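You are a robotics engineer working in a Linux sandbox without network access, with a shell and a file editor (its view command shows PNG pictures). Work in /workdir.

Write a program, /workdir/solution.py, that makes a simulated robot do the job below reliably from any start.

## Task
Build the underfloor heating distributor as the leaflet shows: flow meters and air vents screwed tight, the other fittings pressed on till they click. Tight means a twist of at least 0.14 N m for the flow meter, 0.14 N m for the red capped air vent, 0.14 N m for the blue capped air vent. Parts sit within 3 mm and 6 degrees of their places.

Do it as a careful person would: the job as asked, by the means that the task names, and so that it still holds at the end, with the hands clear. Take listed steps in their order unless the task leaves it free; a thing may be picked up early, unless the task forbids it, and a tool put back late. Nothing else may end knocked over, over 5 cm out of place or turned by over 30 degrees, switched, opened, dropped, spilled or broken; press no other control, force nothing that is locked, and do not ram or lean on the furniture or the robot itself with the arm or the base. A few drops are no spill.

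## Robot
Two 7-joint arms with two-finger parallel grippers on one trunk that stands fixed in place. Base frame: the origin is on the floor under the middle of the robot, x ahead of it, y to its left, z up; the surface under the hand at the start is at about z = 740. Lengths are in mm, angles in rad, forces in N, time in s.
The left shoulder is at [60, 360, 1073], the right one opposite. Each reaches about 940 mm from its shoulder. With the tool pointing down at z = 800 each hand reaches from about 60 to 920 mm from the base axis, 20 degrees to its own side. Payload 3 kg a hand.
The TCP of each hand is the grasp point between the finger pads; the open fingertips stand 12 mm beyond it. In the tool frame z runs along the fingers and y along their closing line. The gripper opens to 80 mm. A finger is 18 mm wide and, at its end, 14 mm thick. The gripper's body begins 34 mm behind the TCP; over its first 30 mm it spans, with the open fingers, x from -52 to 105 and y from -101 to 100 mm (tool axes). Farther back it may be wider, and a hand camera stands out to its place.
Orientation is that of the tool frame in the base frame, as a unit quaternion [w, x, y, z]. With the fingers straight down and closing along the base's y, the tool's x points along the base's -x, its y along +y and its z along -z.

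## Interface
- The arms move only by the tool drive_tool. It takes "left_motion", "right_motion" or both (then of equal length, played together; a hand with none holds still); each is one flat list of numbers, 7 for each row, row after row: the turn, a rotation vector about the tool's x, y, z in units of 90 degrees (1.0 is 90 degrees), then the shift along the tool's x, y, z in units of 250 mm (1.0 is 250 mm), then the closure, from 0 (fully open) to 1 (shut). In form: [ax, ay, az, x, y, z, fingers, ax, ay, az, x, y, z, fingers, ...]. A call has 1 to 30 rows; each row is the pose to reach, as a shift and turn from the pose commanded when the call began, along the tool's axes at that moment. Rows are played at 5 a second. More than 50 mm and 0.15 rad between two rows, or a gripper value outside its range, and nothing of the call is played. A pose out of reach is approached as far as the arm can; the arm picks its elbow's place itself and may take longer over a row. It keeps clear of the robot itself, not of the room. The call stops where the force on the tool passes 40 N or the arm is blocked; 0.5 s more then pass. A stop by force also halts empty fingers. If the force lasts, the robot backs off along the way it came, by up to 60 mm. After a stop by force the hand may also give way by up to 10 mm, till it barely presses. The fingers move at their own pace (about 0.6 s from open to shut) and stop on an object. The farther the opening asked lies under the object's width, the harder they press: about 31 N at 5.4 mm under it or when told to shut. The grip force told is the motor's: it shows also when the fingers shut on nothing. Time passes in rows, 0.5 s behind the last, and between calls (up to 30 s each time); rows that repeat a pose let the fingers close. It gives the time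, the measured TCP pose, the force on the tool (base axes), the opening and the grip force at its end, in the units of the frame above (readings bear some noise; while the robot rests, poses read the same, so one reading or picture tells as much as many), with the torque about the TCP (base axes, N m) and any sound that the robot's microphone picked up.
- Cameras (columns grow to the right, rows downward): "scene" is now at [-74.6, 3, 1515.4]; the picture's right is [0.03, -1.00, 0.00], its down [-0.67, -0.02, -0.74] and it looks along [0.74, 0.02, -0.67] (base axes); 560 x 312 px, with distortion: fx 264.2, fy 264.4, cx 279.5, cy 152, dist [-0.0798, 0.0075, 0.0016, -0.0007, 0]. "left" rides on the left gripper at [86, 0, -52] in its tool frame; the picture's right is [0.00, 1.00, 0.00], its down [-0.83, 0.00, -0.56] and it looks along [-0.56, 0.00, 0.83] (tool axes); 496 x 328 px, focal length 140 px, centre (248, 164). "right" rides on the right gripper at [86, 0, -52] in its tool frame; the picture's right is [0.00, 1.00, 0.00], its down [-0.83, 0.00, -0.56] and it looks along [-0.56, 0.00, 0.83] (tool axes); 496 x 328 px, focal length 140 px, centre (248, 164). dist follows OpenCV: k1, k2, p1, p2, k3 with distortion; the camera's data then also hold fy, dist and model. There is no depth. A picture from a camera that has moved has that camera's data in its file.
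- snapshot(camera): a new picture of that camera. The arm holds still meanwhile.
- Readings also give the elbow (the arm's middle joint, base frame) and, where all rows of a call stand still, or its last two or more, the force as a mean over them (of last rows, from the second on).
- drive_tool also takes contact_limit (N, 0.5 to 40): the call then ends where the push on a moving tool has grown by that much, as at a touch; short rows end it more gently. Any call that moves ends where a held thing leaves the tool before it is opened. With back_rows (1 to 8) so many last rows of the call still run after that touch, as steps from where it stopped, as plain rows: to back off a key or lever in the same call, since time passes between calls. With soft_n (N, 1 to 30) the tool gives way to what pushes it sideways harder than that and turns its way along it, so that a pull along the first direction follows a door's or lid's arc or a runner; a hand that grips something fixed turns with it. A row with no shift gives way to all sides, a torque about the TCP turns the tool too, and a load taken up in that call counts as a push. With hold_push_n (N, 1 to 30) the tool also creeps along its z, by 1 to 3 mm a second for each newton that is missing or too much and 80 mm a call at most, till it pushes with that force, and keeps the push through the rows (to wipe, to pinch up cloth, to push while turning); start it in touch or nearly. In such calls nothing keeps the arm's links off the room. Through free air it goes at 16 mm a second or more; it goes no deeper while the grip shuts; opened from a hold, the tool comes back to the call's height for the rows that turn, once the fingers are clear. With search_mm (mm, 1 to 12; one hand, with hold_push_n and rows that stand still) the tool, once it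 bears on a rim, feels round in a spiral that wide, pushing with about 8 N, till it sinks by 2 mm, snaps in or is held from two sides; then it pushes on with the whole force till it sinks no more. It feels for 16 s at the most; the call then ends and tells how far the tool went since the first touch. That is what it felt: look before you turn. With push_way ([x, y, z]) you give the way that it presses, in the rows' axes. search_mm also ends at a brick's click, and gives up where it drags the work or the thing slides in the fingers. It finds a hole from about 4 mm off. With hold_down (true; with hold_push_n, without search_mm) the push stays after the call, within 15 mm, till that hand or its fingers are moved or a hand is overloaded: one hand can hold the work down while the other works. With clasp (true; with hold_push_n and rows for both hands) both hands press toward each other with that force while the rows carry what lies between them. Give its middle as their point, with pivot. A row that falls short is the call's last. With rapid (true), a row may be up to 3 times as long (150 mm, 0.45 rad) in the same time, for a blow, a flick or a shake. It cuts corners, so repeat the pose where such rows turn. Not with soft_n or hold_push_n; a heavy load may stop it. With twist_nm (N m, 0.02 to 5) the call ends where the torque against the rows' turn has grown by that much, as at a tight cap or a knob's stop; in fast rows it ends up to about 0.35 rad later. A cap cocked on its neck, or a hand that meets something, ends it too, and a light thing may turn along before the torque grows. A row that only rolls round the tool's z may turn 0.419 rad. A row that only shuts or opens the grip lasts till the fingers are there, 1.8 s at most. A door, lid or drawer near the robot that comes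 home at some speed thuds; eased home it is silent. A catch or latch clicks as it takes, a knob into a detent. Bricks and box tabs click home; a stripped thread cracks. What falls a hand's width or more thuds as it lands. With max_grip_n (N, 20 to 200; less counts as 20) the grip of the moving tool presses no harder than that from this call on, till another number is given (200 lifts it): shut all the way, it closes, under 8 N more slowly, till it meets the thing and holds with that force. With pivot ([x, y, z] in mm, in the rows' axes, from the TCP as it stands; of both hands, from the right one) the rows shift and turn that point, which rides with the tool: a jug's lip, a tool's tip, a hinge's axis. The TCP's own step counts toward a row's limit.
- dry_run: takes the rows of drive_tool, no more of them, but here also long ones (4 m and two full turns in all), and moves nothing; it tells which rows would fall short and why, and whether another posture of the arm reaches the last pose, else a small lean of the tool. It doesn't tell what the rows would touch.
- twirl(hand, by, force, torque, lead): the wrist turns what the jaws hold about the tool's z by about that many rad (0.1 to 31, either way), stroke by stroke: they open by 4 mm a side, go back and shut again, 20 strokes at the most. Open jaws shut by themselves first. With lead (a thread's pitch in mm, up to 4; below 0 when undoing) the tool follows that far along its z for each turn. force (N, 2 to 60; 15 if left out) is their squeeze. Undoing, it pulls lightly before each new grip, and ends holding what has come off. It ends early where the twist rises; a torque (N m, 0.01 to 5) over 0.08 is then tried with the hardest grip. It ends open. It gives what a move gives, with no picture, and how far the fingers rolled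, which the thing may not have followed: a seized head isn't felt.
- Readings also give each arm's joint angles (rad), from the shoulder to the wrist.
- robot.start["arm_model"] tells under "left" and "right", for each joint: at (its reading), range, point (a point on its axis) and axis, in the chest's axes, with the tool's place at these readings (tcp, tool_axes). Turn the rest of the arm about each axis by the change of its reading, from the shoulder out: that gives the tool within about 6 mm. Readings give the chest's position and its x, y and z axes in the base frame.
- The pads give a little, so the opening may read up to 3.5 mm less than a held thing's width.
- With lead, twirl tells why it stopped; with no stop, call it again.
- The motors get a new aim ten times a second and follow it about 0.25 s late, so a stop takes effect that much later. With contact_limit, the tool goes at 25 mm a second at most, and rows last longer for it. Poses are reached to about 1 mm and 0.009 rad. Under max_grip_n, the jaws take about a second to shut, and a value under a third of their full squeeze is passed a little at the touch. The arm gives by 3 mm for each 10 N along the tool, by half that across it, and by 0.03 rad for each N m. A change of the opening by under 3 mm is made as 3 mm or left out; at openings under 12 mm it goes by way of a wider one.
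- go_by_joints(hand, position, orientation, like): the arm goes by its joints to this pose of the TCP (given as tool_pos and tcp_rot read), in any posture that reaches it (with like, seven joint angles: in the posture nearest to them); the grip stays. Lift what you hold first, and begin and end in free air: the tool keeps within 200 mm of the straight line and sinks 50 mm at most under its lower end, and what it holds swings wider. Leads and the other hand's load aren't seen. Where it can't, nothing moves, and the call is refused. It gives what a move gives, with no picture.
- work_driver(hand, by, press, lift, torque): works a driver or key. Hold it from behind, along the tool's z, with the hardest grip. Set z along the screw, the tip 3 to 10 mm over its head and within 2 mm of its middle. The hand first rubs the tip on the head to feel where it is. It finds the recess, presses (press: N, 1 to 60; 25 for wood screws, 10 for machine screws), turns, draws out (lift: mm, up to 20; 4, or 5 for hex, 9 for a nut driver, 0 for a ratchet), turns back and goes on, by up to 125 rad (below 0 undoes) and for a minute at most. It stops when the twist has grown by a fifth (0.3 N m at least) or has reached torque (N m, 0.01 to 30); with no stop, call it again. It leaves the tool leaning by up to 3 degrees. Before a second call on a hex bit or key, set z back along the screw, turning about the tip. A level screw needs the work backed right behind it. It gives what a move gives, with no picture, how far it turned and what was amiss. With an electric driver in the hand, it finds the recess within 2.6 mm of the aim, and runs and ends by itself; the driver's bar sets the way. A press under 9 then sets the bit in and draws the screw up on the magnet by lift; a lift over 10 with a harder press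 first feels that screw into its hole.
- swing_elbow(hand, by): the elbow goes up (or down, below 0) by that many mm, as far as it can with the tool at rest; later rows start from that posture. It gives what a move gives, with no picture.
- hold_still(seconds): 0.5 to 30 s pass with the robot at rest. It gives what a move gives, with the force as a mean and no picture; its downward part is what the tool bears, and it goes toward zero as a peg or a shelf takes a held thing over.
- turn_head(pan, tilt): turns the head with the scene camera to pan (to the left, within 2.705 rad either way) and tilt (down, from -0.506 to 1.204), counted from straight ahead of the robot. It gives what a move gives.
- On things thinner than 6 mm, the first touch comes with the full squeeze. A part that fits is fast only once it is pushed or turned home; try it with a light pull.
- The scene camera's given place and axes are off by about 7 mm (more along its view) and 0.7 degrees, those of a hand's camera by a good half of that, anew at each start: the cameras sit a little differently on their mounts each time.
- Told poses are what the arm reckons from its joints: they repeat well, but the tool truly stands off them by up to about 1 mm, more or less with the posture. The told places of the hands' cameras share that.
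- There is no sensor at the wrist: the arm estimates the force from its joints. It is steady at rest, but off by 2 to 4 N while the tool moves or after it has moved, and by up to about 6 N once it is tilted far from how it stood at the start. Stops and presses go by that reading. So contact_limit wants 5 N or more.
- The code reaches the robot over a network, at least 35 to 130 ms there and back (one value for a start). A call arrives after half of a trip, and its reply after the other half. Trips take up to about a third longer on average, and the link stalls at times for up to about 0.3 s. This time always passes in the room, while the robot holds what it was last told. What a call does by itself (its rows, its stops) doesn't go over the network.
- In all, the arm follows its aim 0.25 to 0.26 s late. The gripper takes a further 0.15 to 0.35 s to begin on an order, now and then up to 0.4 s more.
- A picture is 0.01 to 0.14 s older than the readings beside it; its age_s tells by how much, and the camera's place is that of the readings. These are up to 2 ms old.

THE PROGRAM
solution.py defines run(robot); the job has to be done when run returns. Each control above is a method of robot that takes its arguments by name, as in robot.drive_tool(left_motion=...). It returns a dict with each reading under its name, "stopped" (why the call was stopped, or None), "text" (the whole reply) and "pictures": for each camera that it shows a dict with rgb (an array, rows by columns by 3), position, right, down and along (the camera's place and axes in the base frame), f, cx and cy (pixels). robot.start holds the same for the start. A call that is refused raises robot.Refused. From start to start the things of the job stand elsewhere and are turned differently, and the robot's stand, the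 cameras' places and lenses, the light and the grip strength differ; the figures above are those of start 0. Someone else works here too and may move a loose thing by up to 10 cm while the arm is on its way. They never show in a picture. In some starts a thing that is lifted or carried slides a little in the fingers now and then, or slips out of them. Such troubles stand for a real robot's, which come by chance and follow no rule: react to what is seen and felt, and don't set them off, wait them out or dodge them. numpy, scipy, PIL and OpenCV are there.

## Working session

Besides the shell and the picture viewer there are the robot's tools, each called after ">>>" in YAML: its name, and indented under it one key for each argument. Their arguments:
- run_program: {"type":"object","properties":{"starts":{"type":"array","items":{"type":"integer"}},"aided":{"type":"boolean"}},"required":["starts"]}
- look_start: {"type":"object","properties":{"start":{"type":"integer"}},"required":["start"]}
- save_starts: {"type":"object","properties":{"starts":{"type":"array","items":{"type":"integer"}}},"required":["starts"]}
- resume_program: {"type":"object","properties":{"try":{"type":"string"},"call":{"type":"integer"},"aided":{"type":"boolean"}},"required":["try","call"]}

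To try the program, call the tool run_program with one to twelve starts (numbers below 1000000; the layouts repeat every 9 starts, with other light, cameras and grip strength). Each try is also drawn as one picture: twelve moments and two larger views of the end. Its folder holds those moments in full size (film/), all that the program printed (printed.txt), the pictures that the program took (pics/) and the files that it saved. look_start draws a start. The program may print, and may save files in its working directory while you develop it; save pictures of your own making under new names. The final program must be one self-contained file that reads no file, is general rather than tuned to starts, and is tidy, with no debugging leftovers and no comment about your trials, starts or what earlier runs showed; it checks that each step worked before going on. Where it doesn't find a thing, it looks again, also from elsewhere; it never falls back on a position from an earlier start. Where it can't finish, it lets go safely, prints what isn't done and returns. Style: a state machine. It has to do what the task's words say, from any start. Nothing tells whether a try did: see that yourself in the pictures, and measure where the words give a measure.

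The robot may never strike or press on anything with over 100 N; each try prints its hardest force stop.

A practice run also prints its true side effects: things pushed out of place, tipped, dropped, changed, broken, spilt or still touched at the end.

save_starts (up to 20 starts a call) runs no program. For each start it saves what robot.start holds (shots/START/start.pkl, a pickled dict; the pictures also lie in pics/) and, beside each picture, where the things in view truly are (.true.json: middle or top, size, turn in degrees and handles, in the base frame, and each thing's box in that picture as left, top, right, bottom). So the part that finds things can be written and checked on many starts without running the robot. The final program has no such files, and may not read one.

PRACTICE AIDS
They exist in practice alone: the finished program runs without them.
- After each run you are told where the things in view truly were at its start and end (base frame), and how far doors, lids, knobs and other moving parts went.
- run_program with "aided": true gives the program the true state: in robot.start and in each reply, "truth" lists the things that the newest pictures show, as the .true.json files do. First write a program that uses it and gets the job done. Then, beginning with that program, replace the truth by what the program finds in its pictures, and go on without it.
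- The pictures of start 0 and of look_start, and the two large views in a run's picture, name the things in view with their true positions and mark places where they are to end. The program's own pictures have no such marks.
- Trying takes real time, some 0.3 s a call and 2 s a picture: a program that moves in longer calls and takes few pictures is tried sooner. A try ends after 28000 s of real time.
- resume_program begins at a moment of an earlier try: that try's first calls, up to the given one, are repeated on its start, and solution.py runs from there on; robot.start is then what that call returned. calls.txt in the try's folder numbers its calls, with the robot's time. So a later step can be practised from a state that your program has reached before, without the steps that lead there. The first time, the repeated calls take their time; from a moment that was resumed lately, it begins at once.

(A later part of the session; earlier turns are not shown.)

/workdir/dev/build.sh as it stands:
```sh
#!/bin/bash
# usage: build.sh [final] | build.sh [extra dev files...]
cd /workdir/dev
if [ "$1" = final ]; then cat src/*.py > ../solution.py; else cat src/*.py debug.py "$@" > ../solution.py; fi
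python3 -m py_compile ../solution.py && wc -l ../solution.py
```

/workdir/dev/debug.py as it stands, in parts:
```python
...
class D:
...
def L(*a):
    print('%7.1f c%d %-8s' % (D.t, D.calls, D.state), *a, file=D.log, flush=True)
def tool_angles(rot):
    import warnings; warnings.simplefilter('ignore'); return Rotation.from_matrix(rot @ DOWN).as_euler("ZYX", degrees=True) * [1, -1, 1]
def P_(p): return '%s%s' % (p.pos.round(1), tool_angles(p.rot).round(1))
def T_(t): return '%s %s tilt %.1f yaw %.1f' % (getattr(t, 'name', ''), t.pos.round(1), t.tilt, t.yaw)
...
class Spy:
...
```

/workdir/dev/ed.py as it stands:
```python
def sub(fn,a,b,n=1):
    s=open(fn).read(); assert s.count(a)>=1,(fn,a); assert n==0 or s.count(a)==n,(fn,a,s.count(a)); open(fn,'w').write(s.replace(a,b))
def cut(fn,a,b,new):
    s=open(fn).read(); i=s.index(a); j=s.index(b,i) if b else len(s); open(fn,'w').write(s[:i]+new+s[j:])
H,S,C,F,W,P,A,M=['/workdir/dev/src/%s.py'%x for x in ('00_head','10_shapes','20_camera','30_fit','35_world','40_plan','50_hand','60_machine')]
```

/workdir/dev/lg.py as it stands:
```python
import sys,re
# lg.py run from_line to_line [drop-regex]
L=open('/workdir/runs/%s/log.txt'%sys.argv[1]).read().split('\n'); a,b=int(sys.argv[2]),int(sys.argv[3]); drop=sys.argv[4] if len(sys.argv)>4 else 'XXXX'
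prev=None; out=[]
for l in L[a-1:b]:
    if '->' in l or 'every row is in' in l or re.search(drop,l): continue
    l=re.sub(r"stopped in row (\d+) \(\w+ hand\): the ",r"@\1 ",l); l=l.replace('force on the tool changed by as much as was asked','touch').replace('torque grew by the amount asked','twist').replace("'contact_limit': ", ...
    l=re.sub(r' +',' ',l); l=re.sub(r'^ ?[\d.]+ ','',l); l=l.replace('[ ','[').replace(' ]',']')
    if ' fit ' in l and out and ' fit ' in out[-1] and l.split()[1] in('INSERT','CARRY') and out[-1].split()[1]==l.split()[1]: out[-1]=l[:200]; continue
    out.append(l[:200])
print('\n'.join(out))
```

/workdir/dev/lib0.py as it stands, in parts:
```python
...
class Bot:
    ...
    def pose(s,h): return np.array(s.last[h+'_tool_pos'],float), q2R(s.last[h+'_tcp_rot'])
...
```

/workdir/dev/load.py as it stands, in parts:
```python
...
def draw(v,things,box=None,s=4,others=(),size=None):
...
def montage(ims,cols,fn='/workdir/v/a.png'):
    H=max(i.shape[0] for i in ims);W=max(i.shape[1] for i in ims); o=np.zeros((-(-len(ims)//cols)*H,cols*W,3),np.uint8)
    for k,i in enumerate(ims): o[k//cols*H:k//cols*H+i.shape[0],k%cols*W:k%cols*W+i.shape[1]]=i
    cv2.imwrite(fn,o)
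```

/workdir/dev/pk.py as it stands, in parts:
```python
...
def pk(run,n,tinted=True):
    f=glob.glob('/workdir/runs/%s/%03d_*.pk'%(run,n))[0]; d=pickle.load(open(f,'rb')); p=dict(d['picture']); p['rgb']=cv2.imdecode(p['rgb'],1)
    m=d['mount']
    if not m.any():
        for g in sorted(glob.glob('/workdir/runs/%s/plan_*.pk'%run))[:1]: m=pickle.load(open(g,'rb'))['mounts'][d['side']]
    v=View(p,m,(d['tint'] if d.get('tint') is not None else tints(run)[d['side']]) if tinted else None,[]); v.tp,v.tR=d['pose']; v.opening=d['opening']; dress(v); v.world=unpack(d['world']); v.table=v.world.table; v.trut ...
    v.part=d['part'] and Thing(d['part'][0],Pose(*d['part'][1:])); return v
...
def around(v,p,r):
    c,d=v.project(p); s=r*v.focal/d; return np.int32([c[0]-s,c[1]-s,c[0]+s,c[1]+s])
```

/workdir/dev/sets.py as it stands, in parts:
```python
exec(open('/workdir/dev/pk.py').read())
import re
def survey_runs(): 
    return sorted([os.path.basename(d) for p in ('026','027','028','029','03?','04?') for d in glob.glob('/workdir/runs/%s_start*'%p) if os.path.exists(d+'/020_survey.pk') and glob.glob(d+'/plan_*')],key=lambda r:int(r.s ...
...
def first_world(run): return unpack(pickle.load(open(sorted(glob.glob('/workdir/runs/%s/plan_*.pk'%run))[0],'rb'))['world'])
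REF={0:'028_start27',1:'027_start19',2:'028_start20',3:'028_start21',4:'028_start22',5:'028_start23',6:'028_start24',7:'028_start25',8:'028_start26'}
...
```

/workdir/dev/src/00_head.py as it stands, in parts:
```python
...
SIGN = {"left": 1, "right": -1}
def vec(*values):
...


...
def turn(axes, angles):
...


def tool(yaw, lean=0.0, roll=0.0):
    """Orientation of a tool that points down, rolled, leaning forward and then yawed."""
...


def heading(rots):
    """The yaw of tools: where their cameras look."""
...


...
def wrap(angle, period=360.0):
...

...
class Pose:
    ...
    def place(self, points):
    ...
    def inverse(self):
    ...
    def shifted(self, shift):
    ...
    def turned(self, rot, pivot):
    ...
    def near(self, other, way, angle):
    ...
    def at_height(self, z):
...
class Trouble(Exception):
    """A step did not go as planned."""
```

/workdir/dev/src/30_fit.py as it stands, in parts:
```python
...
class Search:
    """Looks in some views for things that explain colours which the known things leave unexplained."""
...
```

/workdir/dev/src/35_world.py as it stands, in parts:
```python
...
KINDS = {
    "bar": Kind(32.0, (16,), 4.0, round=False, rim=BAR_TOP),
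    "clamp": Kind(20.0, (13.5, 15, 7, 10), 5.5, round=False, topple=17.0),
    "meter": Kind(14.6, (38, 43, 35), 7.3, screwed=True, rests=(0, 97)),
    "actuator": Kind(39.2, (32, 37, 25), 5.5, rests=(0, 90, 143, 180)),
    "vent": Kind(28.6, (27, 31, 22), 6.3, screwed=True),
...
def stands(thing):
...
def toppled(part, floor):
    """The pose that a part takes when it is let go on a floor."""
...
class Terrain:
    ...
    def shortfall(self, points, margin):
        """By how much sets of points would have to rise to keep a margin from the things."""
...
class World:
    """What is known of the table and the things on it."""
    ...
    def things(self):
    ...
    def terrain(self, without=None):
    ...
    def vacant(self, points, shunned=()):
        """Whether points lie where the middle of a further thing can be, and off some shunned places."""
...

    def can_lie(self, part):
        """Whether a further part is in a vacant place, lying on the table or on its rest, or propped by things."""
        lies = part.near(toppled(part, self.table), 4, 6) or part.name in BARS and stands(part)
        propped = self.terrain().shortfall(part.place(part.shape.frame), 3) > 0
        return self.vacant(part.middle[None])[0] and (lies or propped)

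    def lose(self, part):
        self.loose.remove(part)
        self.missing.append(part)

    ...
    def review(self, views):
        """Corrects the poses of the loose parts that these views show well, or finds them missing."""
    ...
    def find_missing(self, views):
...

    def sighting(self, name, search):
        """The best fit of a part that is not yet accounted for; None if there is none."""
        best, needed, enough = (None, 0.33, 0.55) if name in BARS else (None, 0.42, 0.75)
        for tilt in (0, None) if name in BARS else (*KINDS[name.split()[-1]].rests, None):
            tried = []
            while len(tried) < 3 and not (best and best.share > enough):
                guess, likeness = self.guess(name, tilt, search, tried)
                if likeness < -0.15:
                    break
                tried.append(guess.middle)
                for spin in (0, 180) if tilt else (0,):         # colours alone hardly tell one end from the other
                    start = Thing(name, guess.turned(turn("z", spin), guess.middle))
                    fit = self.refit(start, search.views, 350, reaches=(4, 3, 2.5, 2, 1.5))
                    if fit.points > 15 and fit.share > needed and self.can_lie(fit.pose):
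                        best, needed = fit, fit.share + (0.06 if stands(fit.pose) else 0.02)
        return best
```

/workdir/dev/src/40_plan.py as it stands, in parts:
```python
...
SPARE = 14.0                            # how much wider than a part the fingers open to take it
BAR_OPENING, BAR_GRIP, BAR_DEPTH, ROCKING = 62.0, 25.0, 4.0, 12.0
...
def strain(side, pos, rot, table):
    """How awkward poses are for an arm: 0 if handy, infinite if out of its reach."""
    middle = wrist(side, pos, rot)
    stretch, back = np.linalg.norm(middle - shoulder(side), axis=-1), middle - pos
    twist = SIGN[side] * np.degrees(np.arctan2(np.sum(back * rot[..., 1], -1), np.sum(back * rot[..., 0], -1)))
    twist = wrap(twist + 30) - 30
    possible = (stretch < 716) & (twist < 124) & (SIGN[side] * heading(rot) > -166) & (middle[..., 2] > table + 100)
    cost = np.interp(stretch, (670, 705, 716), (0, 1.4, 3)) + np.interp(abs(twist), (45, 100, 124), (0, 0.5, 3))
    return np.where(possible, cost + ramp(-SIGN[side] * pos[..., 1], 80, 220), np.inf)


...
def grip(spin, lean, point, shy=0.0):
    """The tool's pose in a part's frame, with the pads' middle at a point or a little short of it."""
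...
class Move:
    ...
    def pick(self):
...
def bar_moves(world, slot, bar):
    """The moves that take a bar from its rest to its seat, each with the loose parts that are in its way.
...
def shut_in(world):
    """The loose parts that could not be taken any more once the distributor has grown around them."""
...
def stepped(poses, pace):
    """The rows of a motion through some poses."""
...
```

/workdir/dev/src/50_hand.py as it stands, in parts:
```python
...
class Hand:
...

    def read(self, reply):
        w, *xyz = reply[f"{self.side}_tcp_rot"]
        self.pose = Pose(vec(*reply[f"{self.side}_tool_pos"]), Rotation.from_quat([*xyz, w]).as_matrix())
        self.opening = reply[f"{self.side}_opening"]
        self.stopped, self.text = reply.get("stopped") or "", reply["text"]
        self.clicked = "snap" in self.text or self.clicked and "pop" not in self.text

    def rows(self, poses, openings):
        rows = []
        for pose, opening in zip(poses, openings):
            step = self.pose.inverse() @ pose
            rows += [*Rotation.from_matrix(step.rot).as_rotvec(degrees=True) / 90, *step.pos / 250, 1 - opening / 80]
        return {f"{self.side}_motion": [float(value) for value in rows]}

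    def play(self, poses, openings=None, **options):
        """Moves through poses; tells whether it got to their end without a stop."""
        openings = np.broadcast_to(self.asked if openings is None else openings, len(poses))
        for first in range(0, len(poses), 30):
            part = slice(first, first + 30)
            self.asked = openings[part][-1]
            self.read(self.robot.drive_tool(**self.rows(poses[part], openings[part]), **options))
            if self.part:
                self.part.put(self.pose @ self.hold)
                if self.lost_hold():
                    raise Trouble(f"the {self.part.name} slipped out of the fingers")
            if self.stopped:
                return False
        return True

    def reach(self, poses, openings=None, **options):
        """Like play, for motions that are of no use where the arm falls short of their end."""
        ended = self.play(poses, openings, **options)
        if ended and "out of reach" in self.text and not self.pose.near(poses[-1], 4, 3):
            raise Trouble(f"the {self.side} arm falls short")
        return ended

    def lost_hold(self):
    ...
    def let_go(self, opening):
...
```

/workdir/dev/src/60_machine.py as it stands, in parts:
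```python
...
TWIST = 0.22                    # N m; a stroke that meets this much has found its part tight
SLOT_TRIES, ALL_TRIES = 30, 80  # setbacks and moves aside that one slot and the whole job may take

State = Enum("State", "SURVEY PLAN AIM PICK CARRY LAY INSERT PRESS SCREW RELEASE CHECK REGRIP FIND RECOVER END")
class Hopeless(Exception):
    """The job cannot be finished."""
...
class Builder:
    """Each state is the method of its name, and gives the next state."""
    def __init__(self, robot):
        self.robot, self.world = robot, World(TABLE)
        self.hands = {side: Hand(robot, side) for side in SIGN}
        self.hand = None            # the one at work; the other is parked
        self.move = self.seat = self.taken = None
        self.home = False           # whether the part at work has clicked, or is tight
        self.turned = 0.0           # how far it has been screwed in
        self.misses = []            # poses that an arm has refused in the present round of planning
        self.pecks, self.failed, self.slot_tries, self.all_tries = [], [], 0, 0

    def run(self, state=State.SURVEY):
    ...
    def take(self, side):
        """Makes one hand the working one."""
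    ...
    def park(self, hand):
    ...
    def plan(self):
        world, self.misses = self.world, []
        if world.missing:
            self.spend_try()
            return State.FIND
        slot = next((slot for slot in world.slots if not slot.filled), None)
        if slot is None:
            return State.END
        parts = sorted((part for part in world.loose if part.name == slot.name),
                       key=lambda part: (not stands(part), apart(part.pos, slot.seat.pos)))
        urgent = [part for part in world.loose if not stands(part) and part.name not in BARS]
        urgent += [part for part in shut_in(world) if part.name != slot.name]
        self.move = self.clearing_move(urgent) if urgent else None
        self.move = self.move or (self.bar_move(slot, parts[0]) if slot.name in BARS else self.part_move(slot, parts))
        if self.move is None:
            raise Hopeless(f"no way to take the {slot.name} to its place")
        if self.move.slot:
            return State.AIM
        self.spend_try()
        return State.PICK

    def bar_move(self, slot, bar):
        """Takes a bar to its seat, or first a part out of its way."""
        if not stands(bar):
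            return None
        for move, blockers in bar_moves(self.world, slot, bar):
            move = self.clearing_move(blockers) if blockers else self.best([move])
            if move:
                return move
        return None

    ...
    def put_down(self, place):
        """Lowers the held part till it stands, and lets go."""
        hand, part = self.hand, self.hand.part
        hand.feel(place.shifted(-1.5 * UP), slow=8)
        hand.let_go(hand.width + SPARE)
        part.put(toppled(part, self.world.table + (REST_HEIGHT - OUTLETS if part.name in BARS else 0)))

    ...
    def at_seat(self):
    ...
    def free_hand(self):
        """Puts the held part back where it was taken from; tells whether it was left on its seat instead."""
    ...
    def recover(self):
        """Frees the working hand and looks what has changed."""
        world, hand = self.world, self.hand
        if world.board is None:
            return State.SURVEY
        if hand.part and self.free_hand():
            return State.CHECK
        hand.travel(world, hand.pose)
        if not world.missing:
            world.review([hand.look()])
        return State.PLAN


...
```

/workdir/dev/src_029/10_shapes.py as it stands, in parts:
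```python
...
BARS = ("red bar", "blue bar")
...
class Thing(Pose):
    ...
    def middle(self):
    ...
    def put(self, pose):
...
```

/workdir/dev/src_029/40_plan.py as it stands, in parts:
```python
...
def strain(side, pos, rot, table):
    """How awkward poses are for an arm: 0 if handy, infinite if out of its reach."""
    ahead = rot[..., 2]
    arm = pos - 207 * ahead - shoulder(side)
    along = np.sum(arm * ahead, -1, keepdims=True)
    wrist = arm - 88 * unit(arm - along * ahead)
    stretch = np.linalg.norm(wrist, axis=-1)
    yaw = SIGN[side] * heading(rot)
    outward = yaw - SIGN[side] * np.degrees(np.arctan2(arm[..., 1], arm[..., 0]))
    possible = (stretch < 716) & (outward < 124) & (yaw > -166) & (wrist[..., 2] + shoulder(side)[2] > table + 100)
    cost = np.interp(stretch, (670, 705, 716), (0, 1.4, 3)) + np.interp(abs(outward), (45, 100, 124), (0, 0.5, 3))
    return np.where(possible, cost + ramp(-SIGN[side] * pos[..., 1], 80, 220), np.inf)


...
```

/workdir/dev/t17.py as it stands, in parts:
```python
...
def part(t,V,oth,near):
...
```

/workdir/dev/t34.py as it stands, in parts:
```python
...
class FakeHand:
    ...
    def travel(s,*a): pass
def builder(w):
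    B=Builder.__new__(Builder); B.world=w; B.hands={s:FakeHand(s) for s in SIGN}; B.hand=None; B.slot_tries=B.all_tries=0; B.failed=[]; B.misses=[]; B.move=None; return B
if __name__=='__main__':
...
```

View /workdir/v/a.png

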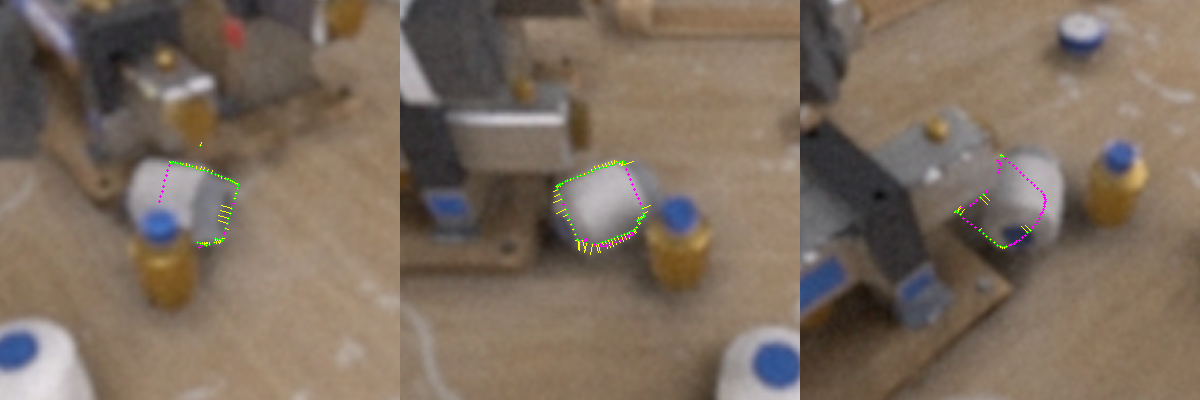

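```bash
cd /workdir/dev; cat > t43.py <<'E'
__name__='x'; exec(open('t34.py').read())
v=[pk('030_start34',n) for n in (97,98,99)]; w=v[0].world
_r=World.refit
def refit(s,t,*a,**k):
    f=_r(s,t,*a,**k); print('   ',T_(t),'->',f.pose.middle,'tilt %.0f'%f.pose.tilt,f.pose.rot[:,2],f.points,'%.2f'%f.share,s.can_lie(f.pose)); return f
World.refit=refit
fit=w.sighting('actuator',Search(v,w.things)); t=fit.pose; print(T_(t),t.middle,fit.share)
montage([draw(x,[t],around(x,t.middle,110),others=w.things,size=400) for x in v],3)
E
python3 t43.py
```

```text
    actuator [ 702.3 -183.4  739.6] tilt 0.0 yaw -163.6 -> [ 692.73 -187.35  764.99] tilt 0 [0. 0. 1.] 251 0.26 True
    actuator [1017.9 -193.6  739.6] tilt 0.0 yaw 136.3 -> [1017.92 -193.63  764.99] tilt 0 [0. 0. 1.] 0 0.00 True
    actuator [ 646.  -641.4  739.6] tilt 0.0 yaw 139.7 -> [ 646.02 -641.39  764.99] tilt 0 [0. 0. 1.] 0 0.00 True
    actuator [ 671.8 -219.3  759.2] tilt 90.0 yaw 134.4 -> [ 691.16 -198.18  759.19] tilt 90 [0.73 0.69 0.  ] 238 0.32 True
    actuator [ 708.1 -183.8  759.2] tilt 90.0 yaw -45.6 -> [ 694.32 -196.02  759.19] tilt 90 [-0.68 -0.73  0.  ] 232 0.25 True
    actuator [ 695.9 -149.4  759.2] tilt 90.0 yaw 15.3 -> [ 690.78 -182.84  759.19] tilt 90 [ 0.29 -0.96  0.  ] 238 0.39 True
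    actuator [ 709.3 -198.4  759.2] tilt 90.0 yaw -164.7 -> [ 704.82 -182.85  759.19] tilt 90 [-0.26  0.97  0.  ] 208 0.14 True
    actuator [ 651.9 -160.5  759.2] tilt 90.0 yaw 51.7 -> [ 681.22 -178.04  759.19] tilt 90 [ 0.76 -0.65  0.  ] 225 0.29 True
    actuator [ 691.8 -192.   759.2] tilt 90.0 yaw -128.3 -> [ 679.79 -176.73  759.19] tilt 90 [-0.77  0.63  0.  ] 249 0.16 True
    actuator [ 682.1 -170.7  786.2] tilt 143.0 yaw 48.0 -> [ 690.28 -188.05  765.92] tilt 143 [ 0.46 -0.39 -0.8 ] 237 0.24 True
    actuator [ 704.8 -191.1  786.2] tilt 143.0 yaw -132.0 -> [ 690.06 -186.23  765.92] tilt 143 [-0.45  0.4  -0.8 ] 215 0.34 True
    actuator [ 711.7 -221.1  786.2] tilt 143.0 yaw -174.5 -> [ 705.42 -200.36  765.92] tilt 143 [-0.08  0.6  -0.8 ] 215 0.20 True
    actuator [ 708.8 -190.7  786.2] tilt 143.0 yaw 5.5 -> [ 706.25 -197.56  765.92] tilt 143 [ 0.07 -0.6  -0.8 ] 232 0.15 True
    actuator [ 660.8 -209.8  786.2] tilt 143.0 yaw 109.4 -> [ 676.43 -203.57  765.92] tilt 143 [ 0.57  0.2  -0.8 ] 212 0.08 True
    actuator [ 689.6 -199.6  786.2] tilt 143.0 yaw -70.6 -> [ 686.09 -198.16  765.92] tilt 143 [-0.57 -0.19 -0.8 ] 191 0.21 True
    actuator [ 704.  -189.2  790.4] tilt 180.0 yaw -157.1 -> [ 699.8  -194.68  764.99] tilt 180 [-0.  0. -1.] 206 0.27 True
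    actuator [ 704.  -189.2  790.4] tilt 180.0 yaw 22.9 -> [ 699.8  -194.68  764.99] tilt 180 [ 0. -0. -1.] 206 0.27 True
    actuator [ 683.2 -211.6  790.4] tilt 180.0 yaw -97.6 -> [ 682.56 -208.74  764.99] tilt 180 [-0.  0. -1.] 175 0.06 True
    actuator [ 683.2 -211.6  790.4] tilt 180.0 yaw 82.4 -> [ 682.56 -208.74  764.99] tilt 180 [ 0. -0. -1.] 175 0.06 True
    actuator [1026.5 -188.7  790.4] tilt 180.0 yaw -163.0 -> [1026.46 -188.72  764.99] tilt 180 [-0.  0. -1.] 0 0.00 True
    actuator [1026.5 -188.7  790.4] tilt 180.0 yaw 17.0 -> [1026.46 -188.72  764.99] tilt 180 [ 0. -0. -1.] 0 0.00 True
    actuator [ 665.7 -203.2  750.6] tilt 65.3 yaw -157.7 -> [ 688.21 -189.49  757.51] tilt 66 [0.79 0.47 0.41] 219 0.47 True
    actuator [ 651.7 -196.9  803.3] tilt 131.8 yaw -20.1 -> [ 667.38 -191.49  785.22] tilt 129 [ 0.75  0.19 -0.63] 276 0.18 False
    actuator [ 731.2 -181.9  768.8] tilt 138.2 yaw -164.1 -> [ 705.67 -182.61  752.58] tilt 135 [-0.61 -0.35 -0.71] 233 0.51 True
actuator [ 721.1 -173.7  770.6] tilt 135.3 yaw -164.3 [ 705.67 -182.61  752.58] 0.5107296137339056
```

```bash
cd /workdir/dev; python3 - <<'E'
from ed import *
cut(W,"    def can_lie(self, part):","    def lose(self, part):",'''    def can_lie(self, part):
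        """Whether a further part is in a vacant place, lying on the table or on its rest, or propped by things."""
        points = part.place(part.shape.frame)
        lies = part.near(toppled(part, self.table), 4, 6) or part.name in BARS and stands(part)
        propped = self.terrain().shortfall(points, 3) > 0 and points[:, 2].min() > self.table - 3
        return self.vacant(part.middle[None])[0] and (lies or propped)

''')
cut(W,"                for spin in (0, 180) if tilt else (0,):",None,'''                for _ in range(2 if tilt else 1):
                    fit = self.refit(guess, search.views, 350, reaches=(4, 3, 2.5, 2, 1.5))
                    if fit.points > 15 and fit.share > needed and self.can_lie(fit.pose):
                        best, needed = fit, fit.share + (0.06 if stands(fit.pose) else 0.02)
                    # Colours alone hardly tell one end from the other.
                    guess = Thing(name, fit.pose.turned(turn("z", 180), fit.pose.middle))
        return best
''')
E
python3 t43.py
```

```text
    actuator [ 702.3 -183.4  739.6] tilt 0.0 yaw -163.6 -> [ 692.73 -187.35  764.99] tilt 0 [0. 0. 1.] 251 0.26 True
    actuator [1017.9 -193.6  739.6] tilt 0.0 yaw 136.3 -> [1017.92 -193.63  764.99] tilt 0 [0. 0. 1.] 0 0.00 True
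    actuator [ 646.  -641.4  739.6] tilt 0.0 yaw 139.7 -> [ 646.02 -641.39  764.99] tilt 0 [0. 0. 1.] 0 0.00 True
    actuator [ 671.8 -219.3  759.2] tilt 90.0 yaw 134.4 -> [ 691.16 -198.18  759.19] tilt 90 [0.73 0.69 0.  ] 238 0.32 True
    actuator [ 709.6 -180.7  759.2] tilt 90.0 yaw -46.6 -> [ 694.65 -194.55  759.19] tilt 90 [-0.71 -0.7   0.  ] 236 0.28 True
    actuator [ 695.9 -149.4  759.2] tilt 90.0 yaw 15.3 -> [ 690.78 -182.84  759.19] tilt 90 [ 0.29 -0.96  0.  ] 238 0.39 True
    actuator [ 698.  -207.2  759.2] tilt 90.0 yaw -163.4 -> [ 691.77 -187.88  759.19] tilt 90 [-0.38  0.93  0.  ] 237 0.42 True
    actuator [ 651.9 -160.5  759.2] tilt 90.0 yaw 51.7 -> [ 681.22 -178.04  759.19] tilt 90 [ 0.76 -0.65  0.  ] 225 0.29 True
    actuator [ 700.5 -194.5  759.2] tilt 90.0 yaw -130.5 -> [ 690.77 -187.93  759.19] tilt 90 [-0.67  0.74  0.  ] 235 0.71 True
    actuator [ 682.1 -170.7  786.2] tilt 143.0 yaw 48.0 -> [ 690.28 -188.05  765.92] tilt 143 [ 0.46 -0.39 -0.8 ] 237 0.24 True
    actuator [ 701.8 -198.   786.2] tilt 143.0 yaw -130.8 -> [ 690.88 -186.97  765.92] tilt 143 [-0.45  0.4  -0.8 ] 212 0.32 True
    actuator [ 711.7 -221.1  786.2] tilt 143.0 yaw -174.5 -> [ 705.42 -200.36  765.92] tilt 143 [-0.08  0.6  -0.8 ] 215 0.20 True
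    actuator [ 703.3 -185.2  786.2] tilt 143.0 yaw 7.9 -> [ 698.37 -192.74  765.92] tilt 143 [ 0.08 -0.6  -0.8 ] 227 0.30 True
    actuator [ 660.8 -209.8  786.2] tilt 143.0 yaw 109.4 -> [ 676.43 -203.57  765.92] tilt 143 [ 0.57  0.2  -0.8 ] 212 0.08 True
    actuator [ 690.8 -198.5  786.2] tilt 143.0 yaw -70.5 -> [ 686.09 -197.94  765.92] tilt 143 [-0.57 -0.19 -0.8 ] 191 0.21 True
    actuator [ 704.  -189.2  790.4] tilt 180.0 yaw -157.1 -> [ 699.8  -194.68  764.99] tilt 180 [-0.  0. -1.] 206 0.27 True
    actuator [ 699.8 -194.7  790.4] tilt 180.0 yaw 23.0 -> [ 697.04 -195.6   764.99] tilt 180 [ 0. -0. -1.] 208 0.23 True
    actuator [ 683.2 -211.6  790.4] tilt 180.0 yaw -97.6 -> [ 682.56 -208.74  764.99] tilt 180 [-0.  0. -1.] 175 0.06 True
    actuator [ 682.6 -208.7  790.4] tilt 180.0 yaw 82.2 -> [ 685.01 -202.23  764.99] tilt 180 [ 0. -0. -1.] 199 0.16 True
    actuator [1026.5 -188.7  790.4] tilt 180.0 yaw -163.0 -> [1026.46 -188.72  764.99] tilt 180 [-0.  0. -1.] 0 0.00 True
    actuator [1026.5 -188.7  790.4] tilt 180.0 yaw 17.0 -> [1026.46 -188.72  764.99] tilt 180 [ 0. -0. -1.] 0 0.00 True
    actuator [ 665.7 -203.2  750.6] tilt 65.3 yaw -157.7 -> [ 688.21 -189.49  757.51] tilt 66 [0.79 0.47 0.41] 219 0.47 False
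    actuator [ 651.7 -196.9  803.3] tilt 131.8 yaw -20.1 -> [ 667.38 -191.49  785.22] tilt 129 [ 0.75  0.19 -0.63] 276 0.18 False
    actuator [ 731.2 -181.9  768.8] tilt 138.2 yaw -164.1 -> [ 705.67 -182.61  752.58] tilt 135 [-0.61 -0.35 -0.71] 233 0.51 False
actuator [ 707.8 -206.7  759.2] tilt 90.0 yaw -137.8 [ 690.77 -187.93  759.19] 0.7063829787234043
```

View /workdir/v/a.png

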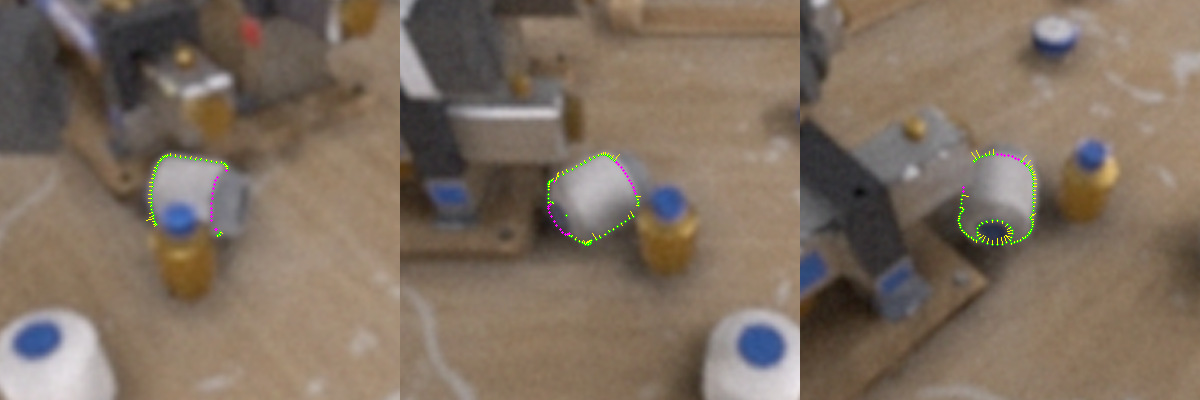

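```bash
cd /workdir/dev; cat o0.txt o1.txt | grep -v "missing \[\] bad \[\]" | cut -c1-250; cat o0.txt o1.txt | wc -l; pkill -f t32.py; python3 - <<'E'
from ed import *
cut(W,"    def sighting(self, name, search):",None,'''    def candidates(self, name, tilt, search):
        """Fits of a part at the likeliest places; the best is also tried turned, for colours hardly tell its ends."""
        refit, fits, tried = partial(self.refit, views=search.views, distance=350, reaches=(4, 3, 2.5, 2, 1.5)), [], []
        for _ in range(3):
            guess, likeness = self.guess(name, tilt, search, tried)
            if likeness < -0.15:
                break
            tried.append(guess.middle)
            fits.append(refit(guess))
            yield fits[-1]
        if fits and tilt not in (0, 180) and name not in BARS:
            best = max(fits, key=lambda fit: fit.share * (fit.points > 15)).pose
            for spin in (180, 135, -135, 45, -45, 90, -90):
                yield refit(Thing(name, best.turned(turn("z", spin), best.middle)))

    def sighting(self, name, search):
        """The best fit of a part that is not yet accounted for; None if there is none."""
        best, needed, enough = (None, 0.33, 0.5) if name in BARS else (None, 0.42, 0.72)
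        for tilt in (0, None) if name in BARS else (*KINDS[name.split()[-1]].rests, None):
            for fit in self.candidates(name, tilt, search):
                if fit.points > 15 and fit.share > needed and self.can_lie(fit.pose):
                    if fit.share > enough:
                        return fit
                    best, needed = fit, fit.share + (0.06 if stands(fit.pose) else 0.02)
        return best
''')
E
python3 t43.py | tail -12; (python3 t38.py 0 2 > o0.txt 2>&1 &) ; timeout 560 python3 t38.py 1 2 > o1.txt 2>&1; sleep 5; cat o0.txt o1.txt
```

```text
21
    actuator [1026.5 -188.7  790.4] tilt 180.0 yaw -163.0 -> [1026.46 -188.72  764.99] tilt 180 [-0.  0. -1.] 0 0.00 True
    actuator [ 665.7 -203.2  750.6] tilt 65.3 yaw -157.7 -> [ 688.21 -189.49  757.51] tilt 66 [0.79 0.47 0.41] 219 0.47 False
    actuator [ 651.7 -196.9  803.3] tilt 131.8 yaw -20.1 -> [ 667.38 -191.49  785.22] tilt 129 [ 0.75  0.19 -0.63] 276 0.18 False
    actuator [ 731.2 -181.9  768.8] tilt 138.2 yaw -164.1 -> [ 705.67 -182.61  752.58] tilt 135 [-0.61 -0.35 -0.71] 233 0.51 False
    actuator [ 690.2 -191.5  770.6] tilt 135.3 yaw 15.7 -> [ 702.49 -186.68  751.68] tilt 133 [ 0.6   0.42 -0.68] 217 0.38 False
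    actuator [ 688.4 -178.   770.6] tilt 135.3 yaw -29.3 -> [ 700.63 -184.08  751.65] tilt 129 [ 0.73 -0.26 -0.63] 213 0.32 False
    actuator [ 701.  -199.9  770.6] tilt 135.3 yaw 60.7 -> [ 703.84 -188.37  750.53] tilt 132 [ 0.2   0.72 -0.67] 201 0.31 False
    actuator [ 710.3 -165.4  770.6] tilt 135.3 yaw -119.3 -> [ 702.71 -183.1   751.98] tilt 137 [-0.21 -0.65 -0.73] 234 0.26 False
    actuator [ 722.9 -187.2  770.6] tilt 135.3 yaw 150.7 -> [ 706.61 -187.32  757.67] tilt 134 [-0.71  0.08 -0.7 ] 219 0.28 False
    actuator [ 696.8 -167.1  770.6] tilt 135.3 yaw -74.3 -> [ 701.61 -187.36  757.77] tilt 134 [ 0.35 -0.63 -0.7 ] 222 0.31 False
    actuator [ 714.6 -198.1  770.6] tilt 135.3 yaw 105.7 -> [ 704.47 -187.29  750.81] tilt 132 [-0.34  0.67 -0.67] 205 0.26 False
actuator [ 710.3 -204.2  759.2] tilt 90.0 yaw -132.0 [ 691.42 -187.23  759.19] 0.6088709677419355
??? 9_start2 61 3 actuator [ 708.4 -214.2  758.4] 110.8 -> [ 708.12 -214.01  759.48] 90 n269 0.77 
??? 9_start2 87 3 blue vent [ 726.4 -199.7  756.7] 125.9 -> [ 716.66 -203.28  754.08] 90 n256 0.75 
??? 9_start2 116 3 red thermometer [596.5 422.2 755.3] 71.3 -> [596.15 424.75 754.33] 58 n243 0.78 
47 of 50 1.2 s each
??? 9_start2 54 3 actuator [ 716.2 -224.8  758.7] 76.3 -> [ 715.73 -223.82  759.48] 90 n295 0.72 
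??? 9_start2 109 3 red thermometer [762.5 358.8 746.6] 143.1 -> [761.49 358.81 751.08] 180 n196 0.71 
48 of 50 1.2 s each
```

```bash
cd /workdir/dev; cat > t44.py <<'E'
__name__='x'; exec(open('t34.py').read())
v=[pk('030_start34',n) for n in (97,98,99)]; w=v[0].world; w.find_missing(v); part=[t for t in w.loose if not stands(t)][0]; w.review(v); print(T_(part))
B=builder(w)
for k in range(12):
    try: B.plan()
    except Hopeless as e: print(e); break
    m=B.move; print(m.side,T_(m.part),m.rough,m.pick.pos,tool_angles(m.pick.rot),'slot' if m.slot else 'aside')
    if m.slot: w.loose.remove(m.part); m.slot.filled=True; continue
    m.part.put(m.place@m.grip.inverse()); m.part.put(toppled(m.part,w.table))
    if stands(part): break
E
time python3 t44.py
```

```text
actuator [ 710.3 -204.2  759.2] tilt 90.0 yaw -132.0
right blue vent [ 662.  -227.9  739.6] tilt 0.0 yaw -117.6 False [ 662.03 -227.95  770.09] [32.41 -0.    0.  ] aside
right actuator [ 710.3 -204.2  759.2] tilt 90.0 yaw -132.0 True [ 690.45 -188.66  762.23] [64.64 29.44 -4.41] aside
left actuator [ 596.1 -106.7  759.2] tilt 90.0 yaw -150.0 False [577.03 -73.66 762.45] [-60.  20.   0.] aside
real	0m11.939s
user	0m12.775s
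sys	0m0.812s
```

```bash
cd /workdir/dev; cp -r src src_031; python3 - <<'E'
from ed import *
sub(P,"""    twist = wrap(twist + 30) - 30
    possible = (stretch < 716) & (twist < 124) & (SIGN[side] * heading(rot) > -166) & (middle[..., 2] > table + 100)
""","""    yaw = SIGN[side] * heading(rot)
    twist = yaw + wrap(twist - yaw)
    possible = (stretch < 716) & (twist < 124) & (abs(yaw) < 166) & (middle[..., 2] > table + 100)
""")
cut(A,"    def read(self, reply):","    def rows(self",'''    def read(self, reply):
        w, *xyz = reply[f"{self.side}_tcp_rot"]
        self.pose = Pose(vec(*reply[f"{self.side}_tool_pos"]), Rotation.from_quat([*xyz, w]).as_matrix())
        self.opening = reply[f"{self.side}_opening"]
        self.stopped, self.text = reply.get("stopped") or "", reply["text"]
        self.clicked = "snap" in self.text or self.clicked and "pop" not in self.text
        if self.part:
            self.part.put(self.pose @ self.hold)
            if self.lost_hold():
                raise Trouble(f"the {self.part.name} slipped out of the fingers")

''')
sub(A,"""            if self.part:
                self.part.put(self.pose @ self.hold)
                if self.lost_hold():
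                    raise Trouble(f"the {self.part.name} slipped out of the fingers")
            if self.stopped:
""","""            if self.stopped:
""")
sub(A,"""        if ended and "out of reach" in self.text and not self.pose.near(poses[-1], 4, 3):
            raise Trouble(f"the {self.side} arm falls short")
        return ended
""","""        if ended and self.cramped() and not self.pose.near(poses[-1], 4, 3):
            raise Trouble(f"the {self.side} arm falls short")
        return ended

    def cramped(self):
        return "out of reach" in self.text

    def unwind(self, height):
        \"\"\"Rises to a height, and takes the arm from there back to the posture that it began in.\"\"\"
        place, rot, angles = (self.robot.start[f"{self.side}_{key}"] for key in ("tool_pos", "tcp_rot", "joint angles"))
        for _ in range(3):
            self.play(stepped([self.pose, self.pose.at_height(height).shifted(vec(-30, 0, 0))], 30)[:30])
            if self.pose.pos[2] > height - 30:
                self.read(self.robot.go_by_joints(hand=self.side, position=place, orientation=rot, like=angles))
                break
""")
sub(M,"""        hand.let_go(hand.width + SPARE)
        part.put(toppled(""","""        hand.let_go(BAR_OPENING if part.name in BARS else hand.width + SPARE)
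        part.put(toppled(""")
sub(M,"""        if hand.part and self.free_hand():
            return State.CHECK
        hand.travel(world, hand.pose)
""","""        if hand.cramped() and not (hand.part and self.at_seat()):
            hand.unwind(world.table + HIGH)
        if hand.part and self.free_hand():
            return State.CHECK
        hand.travel(world, hand.pose)
""")
sub(M,"""        if self.move is None:
            raise Hopeless(f"no way to take the {slot.name} to its place")
""","""        if self.move is None:
            return self.start_over(parts)
""")
sub(M,"""    def bar_move(self, slot, bar):""",'''    def start_over(self, parts):
        """With no way to take these parts, the arms are unwound and the parts are looked for afresh."""
        self.dead_ends += 1
        if self.dead_ends > DEAD_ENDS:
            raise Hopeless(f"no way to take the {parts[0].name} to its place")
        for side in SIGN:
            self.take(side).unwind(self.world.table + HIGH)
        for part in parts:
            self.world.lose(part)
        return State.PLAN

    def bar_move(self, slot, bar):''')
sub(M,"""        self.pecks, self.failed, self.slot_tries, self.all_tries = [], [], 0, 0
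""","""        self.pecks, self.failed = [], []
        self.slot_tries = self.all_tries = self.dead_ends = 0
""")
sub(M,"""SLOT_TRIES, ALL_TRIES = 30, 80  # setbacks and moves aside that one slot and the whole job may take
""","""HIGH = 300.0                    # over the table; there an arm may swing freely
SLOT_TRIES, ALL_TRIES = 30, 80  # setbacks and moves aside that one slot and the whole job may take
DEAD_ENDS = 3
""")
E
cat > h3.py <<'E'

# ======== unwinding harness (development only)
def run(robot):
    b = Builder(Spy(robot)); D.b = b
    for side in SIGN:
        h = b.take(side); s = SIGN[side]
        for goal in (Pose(vec(700, s * 170, 880), tool(s * 178, -30)), Pose(vec(794, s * 590, 900), tool(s * 63, -44, -s * 110)), Pose(vec(1000, s * 100, 880), tool(0, 0))):
            try:
                h.travel(b.world, goal)
            except (Trouble, robot.Refused) as e: L('trouble', e)
            L('cramped', h.cramped(), D.last[side + '_joint angles'])
            try: h.unwind(1040)
            except (Trouble, robot.Refused) as e: L('trouble2', e)
            L(P_(h.pose))
            b.park(h); L(D.last[side + '_joint angles'])
E
./build.sh h3.py; python3 t34.py
```

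```text
1968 ../solution.py
0 23 moves; aside ['0:blue vent', '1:red vent', '2:actuator', '4:flow meter', '20:red wheel'] 14s
1 22 moves; aside ['0:red vent', '1:actuator', '3:flow meter', '19:red wheel'] 13s
2 23 moves; aside ['0:actuator', '1:flow meter', '3:flow meter', '16:red vent', '20:red wheel'] 13sTraceback (most recent call last):
  File "/workdir/dev/t34.py", line 18, in <module>
    try: st=B.plan()
            ~~~~~~^^
  File "/workdir/dev/src/60_machine.py", line 162, in plan
    return self.start_over(parts)
           ~~~~~~~~~~~~~~~^^^^^^^
  File "/workdir/dev/src/60_machine.py", line 170, in start_over
    self.dead_ends += 1
    ^^^^^^^^^^^^^^
AttributeError: 'Builder' object has no attribute 'dead_ends'
```

>>> run_program:
  starts: [0]

```text
start 0: the program ran to its end; ended at 94 s after 29 calls; force stops 0; side effects: none; picture: runs/032_start0/film.png
truly, at the start (base frame, mm): red banded manifold bar middle [930.0, 258.0, 778.0], turned -90.0 degrees; blue banded manifold bar middle [930.0, -267.0, 778.0], turned -90.0 degrees; bar clamp middle [566.0, 288.0, 747.0], turned -123.0 degrees; bar clamp middle [606.0, 342.0, 747.0], turned -94.0 degrees; bar clamp middle [598.0, -376.0, 747.0], turned -52.0 degrees; bar clamp middle [744.0, -388.0, 747.0], turned -95.0 degrees; flow meter middle [729.0, 214.0, 769.0], turned -76.0 degrees; flow meter middle [835.0, 234.0, 769.0], turned -120.0 degrees; flow meter middle [856.0, 337.0, 769.0], turned -126.0 degrees; valve actuator middle [847.0, -238.0, 765.0], turned -81.0 degrees; valve actuator middle [746.0, -205.0, 765.0], turned -112.0 degrees; valve actuator middle [857.0, -348.0, 765.0], turned -60.0 degrees; red capped air vent middle [764.0, 160.0, 764.0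], turned -65.0 degrees; blue capped air vent middle [833.0, -167.0, 764.0], turned -117.0 degrees; red dial thermometer middle [730.0, 291.0, 751.0], turned -97.0 degrees; blue dial thermometer middle [734.0, -290.0, 751.0], turned -63.0 degrees
truly, at the end (base frame, mm): red banded manifold bar middle [930.0, 258.0, 778.0], turned -90.0 degrees; blue banded manifold bar middle [930.0, -267.0, 778.0], turned -90.0 degrees; bar clamp middle [566.0, 288.0, 747.0], turned -123.0 degrees; bar clamp middle [606.0, 342.0, 747.0], turned -94.0 degrees; bar clamp middle [598.0, -376.0, 747.0], turned -52.0 degrees; bar clamp middle [744.0, -388.0, 747.0], turned -95.0 degrees; flow meter middle [729.0, 214.0, 769.0], turned -76.0 degrees; flow meter middle [835.0, 234.0, 769.0], turned -120.0 degrees; flow meter middle [856.0, 337.0, 769.0], turned -126.0 degrees; valve actuator middle [847.0, -238.0, 765.0], turned -81.0 degrees; valve actuator middle [746.0, -205.0, 765.0], turned -112.0 degrees; valve actuator middle [857.0, -348.0, 765.0], turned -60.0 degrees; red capped air vent middle [764.0, 160.0, 764.0], turned -65.0 degrees; blue capped air vent middle [833.0, -167.0, 764.0], turned -117.0 degrees; red dial thermometer middle [730.0, 291.0, 751.0], turned -97.0 degrees; blue dial thermometer middle [734.0, -290.0, 751.0], turned -63.0 degrees
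```

```bash
cd /workdir/dev; python3 lg.py 032_start0 1 60 | cut -c1-220; sed -i 's/B.slot_tries=B.all_tries=0/B.slot_tries=B.all_tries=0; B.dead_ends=99/' t34.py; cat > t45.py <<'E'
__name__='x'; exec(open('t34.py').read())
w=first_world(REF[3]); B=builder(w)
for k in range(40):
    try: st=B.plan()
    except Hopeless as e: print(e); break
    if st is State.END: break
    m=B.move; print(m.side,T_(m.part),m.pick.pos,tool_angles(m.pick.rot),m.place.pos,tool_angles(m.place.rot),'slot' if m.slot else 'aside',round(m.score,1))
    if m.slot: w.loose.remove(m.part); m.slot.filled=True; B.slot_tries=0
    else: m.part.put(m.place@m.grip.inverse())
E
python3 t45.py
```

```text
c1 drive r 18 [450.2 -480.1 950.3] [0.1 -0. 0.] o 80.0 F [1.0, -0.3, -0.4] Tz 0.01 
c2 drive l 30 [679.5 183.4 879.8] [149.3 -22.6 -11.9] o 80.0 F [-0.4, -0.2, 1.4] Tz 0.11 ['left hand out of reach, approached as far as the arm can: row 27 (row 27: joint 7 at its end (1 is at the sho
c3 trouble row 1 steps farther than a row can; nothing moved
c3 cramped True [1.484, 1.154, -1.265, 2.019, 1.571, 0.749, 2.07]
c4 drive l 6 [677.9 182. 889.6] [149.1 -23. -12.3] o 80.0 F [0.0, -0.1, 0.8] Tz 0.06 ['left hand out of reach, approached as far as the arm can: row 1 (row 1: joint 7 at its end (1 is at the shoulder)
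c5 drive l 6 [676. 182.2 896.] [149.1 -23. -12.1] o 80.0 F [1.1, -1.2, 1.1] Tz 0.05 ['left hand out of reach, approached as far as the arm can: row 1 (row 1: joint 7 at its end (1 is at the shoulder);
c6 drive l 5 [675.2 182.3 901.4] [148.7 -23.3 -11.7] o 80.0 F [0.2, -0.2, 1.4] Tz 0.11 ['left hand out of reach, approached as far as the arm can: row 1 (row 1: joint 7 at its end (1 is at the shoulde
c6 [675.2 182.3 901.4][148.7 -23.3 -11.7]
c7 drive l 27 [448.7 478.9 951.5] [0.1 -0.1 0.2] o 80.0 F [0.7, 0.5, 1.0] Tz -0.15 
c7 [1.564, 0.785, -1.834, 2.601, 0.915, 1.031, -0.956]
c8 drive l 29 [793.5 591.5 929.5] [63. -44. -110.1] o 80.0 F [2.6, -1.2, -1.2] Tz 0.36 
c8 cramped False [-0.079, 0.867, -0.422, 1.765, 2.693, 1.487, -0.23]
c9 drive l 4 [763.8 590.5 1039.9] [63.2 -44. -110.1] o 80.0 F [2.1, -1.2, -0.4] Tz 0.42 
c10 go_by_joints time: 32.3 | left_tool_pos: [563.1, 254.6, 1127.6] | left_tcp_rot: [0.001, 0.0, 1.0, 0.001] | left_wrist_force: [0.4, -0.6, 1.5] | left_ft_torque: [0.05, -0.06, 0.06] | left_opening: 
c10 [563.1 254.6 1127.6][-0. 0.1 0.1]
c11 drive l 17 [449.1 479.9 949.4] [0. -0. 0.] o 80.0 F [0.9, 0.0, 0.6] Tz -0.11 
c11 [-0.12, -0.227, -0.185, 2.672, -0.063, 0.695, -0.251]
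c12 drive l 22 [850.6 202.1 879.5] [-0.1 -0.1 -0.] o 80.0 F [1.5, 0.7, 1.5] Tz 0.0 ['left hand out of reach, approached as far as the arm can: row 17 (row 17: the arm is stretched; short by 15.0 mm an
c12 trouble the left arm falls short
c12 cramped True [0.199, 1.25, -0.007, 0.553, 0.007, 1.34, 0.195]
c13 drive l 6 [820.7 201.7 1039.6] [0. -0.1 0.] o 80.0 F [0.9, 0.1, 0.6] Tz -0.01 
c14 go_by_joints time: 45.4 | left_tool_pos: [563.2, 254.9, 1127.5] | left_tcp_rot: [0.002, -0.001, 1.0, -0.001] | left_wrist_force: [1.0, 1.2, 0.2] | left_ft_torque: [0.02, -0.09, -0.09] | left_openi
c14 [563.2 254.9 1127.5][0.1 0.2 -0.1]
c15 drive l 17 [449. 480.3 950.2] [-0.2 -0.2 -0.] o 80.0 F [0.2, -0.3, 1.0] Tz -0.14 
c15 [-0.12, -0.229, -0.187, 2.669, -0.066, 0.7, -0.253]
c16 drive r 30 [670.3 -206.4 880.9] [-154.6 -24.3 10.] o 80.0 F [0.0, 1.0, -0.2] Tz -0.18 ['right hand out of reach, approached as far as the arm can: row 29 (row 29: joint 7 at its end (1 is at the s
c17 trouble row 1 steps farther than a row can; nothing moved
c17 cramped True [1.456, 1.045, -1.216, 2.077, 1.559, 0.656, 2.079]
c18 drive r 6 [668.9 -207.2 885.2] [-154.4 -24.7 10.1] o 80.0 F [1.4, 0.6, 0.3] Tz -0.08 ['right hand out of reach, approached as far as the arm can: row 1 (row 1: joint 7 at its end (1 is at the shou
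c19 drive r 6 [668. -207.6 891.5] [-154. -24.7 10.2] o 80.0 F [0.4, 0.8, -0.2] Tz -0.11 ['right hand out of reach, approached as far as the arm can: row 1 (row 1: joint 7 at its end (1 is at the shoul
c20 drive r 6 [667. -207.1 897.9] [-154. -24.7 10.2] o 80.0 F [0.1, 0.9, -0.3] Tz -0.22 ['right hand out of reach, approached as far as the arm can: row 1 (row 1: joint 7 at its end (1 is at the shoul
c20 [667. -207.1 897.9][-154. -24.7 10.2]
c21 drive r 28 [450.3 -479.7 948.4] [0.2 0.3 0.2] o 80.0 F [0.7, -0.1, -0.9] Tz -0.11 
c21 [1.621, 0.639, -1.878, 2.616, 0.803, 0.92, -0.887]
c22 drive r 29 [793.9 -591.4 929.4] [-62.7 -44.1 110.2] o 80.0 F [0.9, 2.3, 2.2] Tz -0.08 
c22 cramped False [-0.075, 0.871, -0.428, 1.763, 2.695, 1.489, -0.227]
c23 drive r 4 [764.3 -589.9 1038.7] [-63. -44.1 109.8] o 80.0 F [2.1, 1.1, 1.6] Tz 0.08 
c24 go_by_joints time: 76.5 | left_tool_pos: [449.3, 480.0, 950.1] | left_tcp_rot: [-0.002, 0.002, 1.0, 0.0] | left_wrist_force: [1.4, -1.0, 2.1] | left_ft_torque: [0.15, 0.0, -0.1] | left_opening: 80
c24 [642.5 -250.9 1113.9][0.1 0.2 0.2]
c25 drive r 18 [449.5 -480.3 951.2] [0.1 0.2 -0.2] o 80.0 F [-1.0, 0.5, -1.3] Tz -0.09 
c25 [-0.131, -0.23, -0.175, 2.672, -0.065, 0.693, -0.251]
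c26 drive r 22 [851.3 -203.9 877.3] [-0. -0.2 -0.1] o 80.0 F [0.5, 0.1, -1.5] Tz -0.14 ['right hand out of reach, approached as far as the arm can: row 17 (row 17: the arm is stretched; short by 14.0 
c26 trouble the right arm falls short
c26 cramped True [0.19, 1.304, 0.016, 0.459, -0.017, 1.382, 0.199]
c27 drive r 6 [821.2 -204.2 1039.6] [-0. -0.1 -0.1] o 80.0 F [-0.4, -0.1, -0.6] Tz -0.14 
c28 go_by_joints time: 89.7 | left_tool_pos: [449.3, 479.9, 950.2] | left_tcp_rot: [-0.002, 0.002, 1.0, 0.0] | left_wrist_force: [0.1, -0.3, 1.2] | left_ft_torque: [-0.04, -0.21, -0.03] | left_opening
c28 [642.5 -251. 1114.1][0.1 0.3 -0.1]
c29 drive r 18 [449.1 -478.8 950.1] [0.1 -0.2 -0.1] o 80.0 F [1.6, 0.6, -2.0] Tz 0.06 
c29 [-0.117, -0.229, -0.185, 2.67, -0.068, 0.7, -0.248]

left red vent [820.8 215.2 739.7] tilt 0.0 yaw -3.3 [820.64 216.08 774.11] [-78.33  15.    -0.  ] [581.53 165.54 774.11] [-60.  15.  -0.] aside 6.5
left flow meter [778.4 283.7 739.7] tilt 0.0 yaw 104.0 [778.37 283.66 781.23] [-30.95  -0.     0.  ] [581.95 254.75 781.23] [-30.  -0.   0.] aside 9.9
no way to take the blue bar to its place
```

```bash
cd /workdir/dev; cat >> t45.py <<'E'
slot=w.slots[0]; bar=[t for t in w.loose if t.name=='blue bar'][0]; print(T_(bar),T_(w.board))
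for m,b in bar_moves(w,slot,bar)[:4]: print(m.pick.pos,tool_angles(m.pick.rot),m.score,[T_(x) for x in b])
print([T_(t) for t in shut_in(w)])
E
python3 t45.py; diff src_031/40_plan.py src/40_plan.py
```

```text
left red vent [820.8 215.2 739.7] tilt 0.0 yaw -3.3 [820.64 216.08 774.11] [-78.33  15.    -0.  ] [581.53 165.54 774.11] [-60.  15.  -0.] aside 6.5
left flow meter [778.4 283.7 739.7] tilt 0.0 yaw 104.0 [778.37 283.66 781.23] [-30.95  -0.     0.  ] [581.95 254.75 781.23] [-30.  -0.   0.] aside 9.9
no way to take the blue bar to its place
blue bar [ 929.1 -190.3  765.7] tilt 0.0 yaw 0.0 board [757.   74.8 739.7] tilt 0.0 yaw 0.0
[]
54,55c54,56
<     twist = wrap(twist + 30) - 30
<     possible = (stretch < 716) & (twist < 124) & (SIGN[side] * heading(rot) > -166) & (middle[..., 2] > table + 100)
---
>     yaw = SIGN[side] * heading(rot)
>     twist = yaw + wrap(twist - yaw)
>     possible = (stretch < 716) & (twist < 124) & (abs(yaw) < 166) & (middle[..., 2] > table + 100)
```

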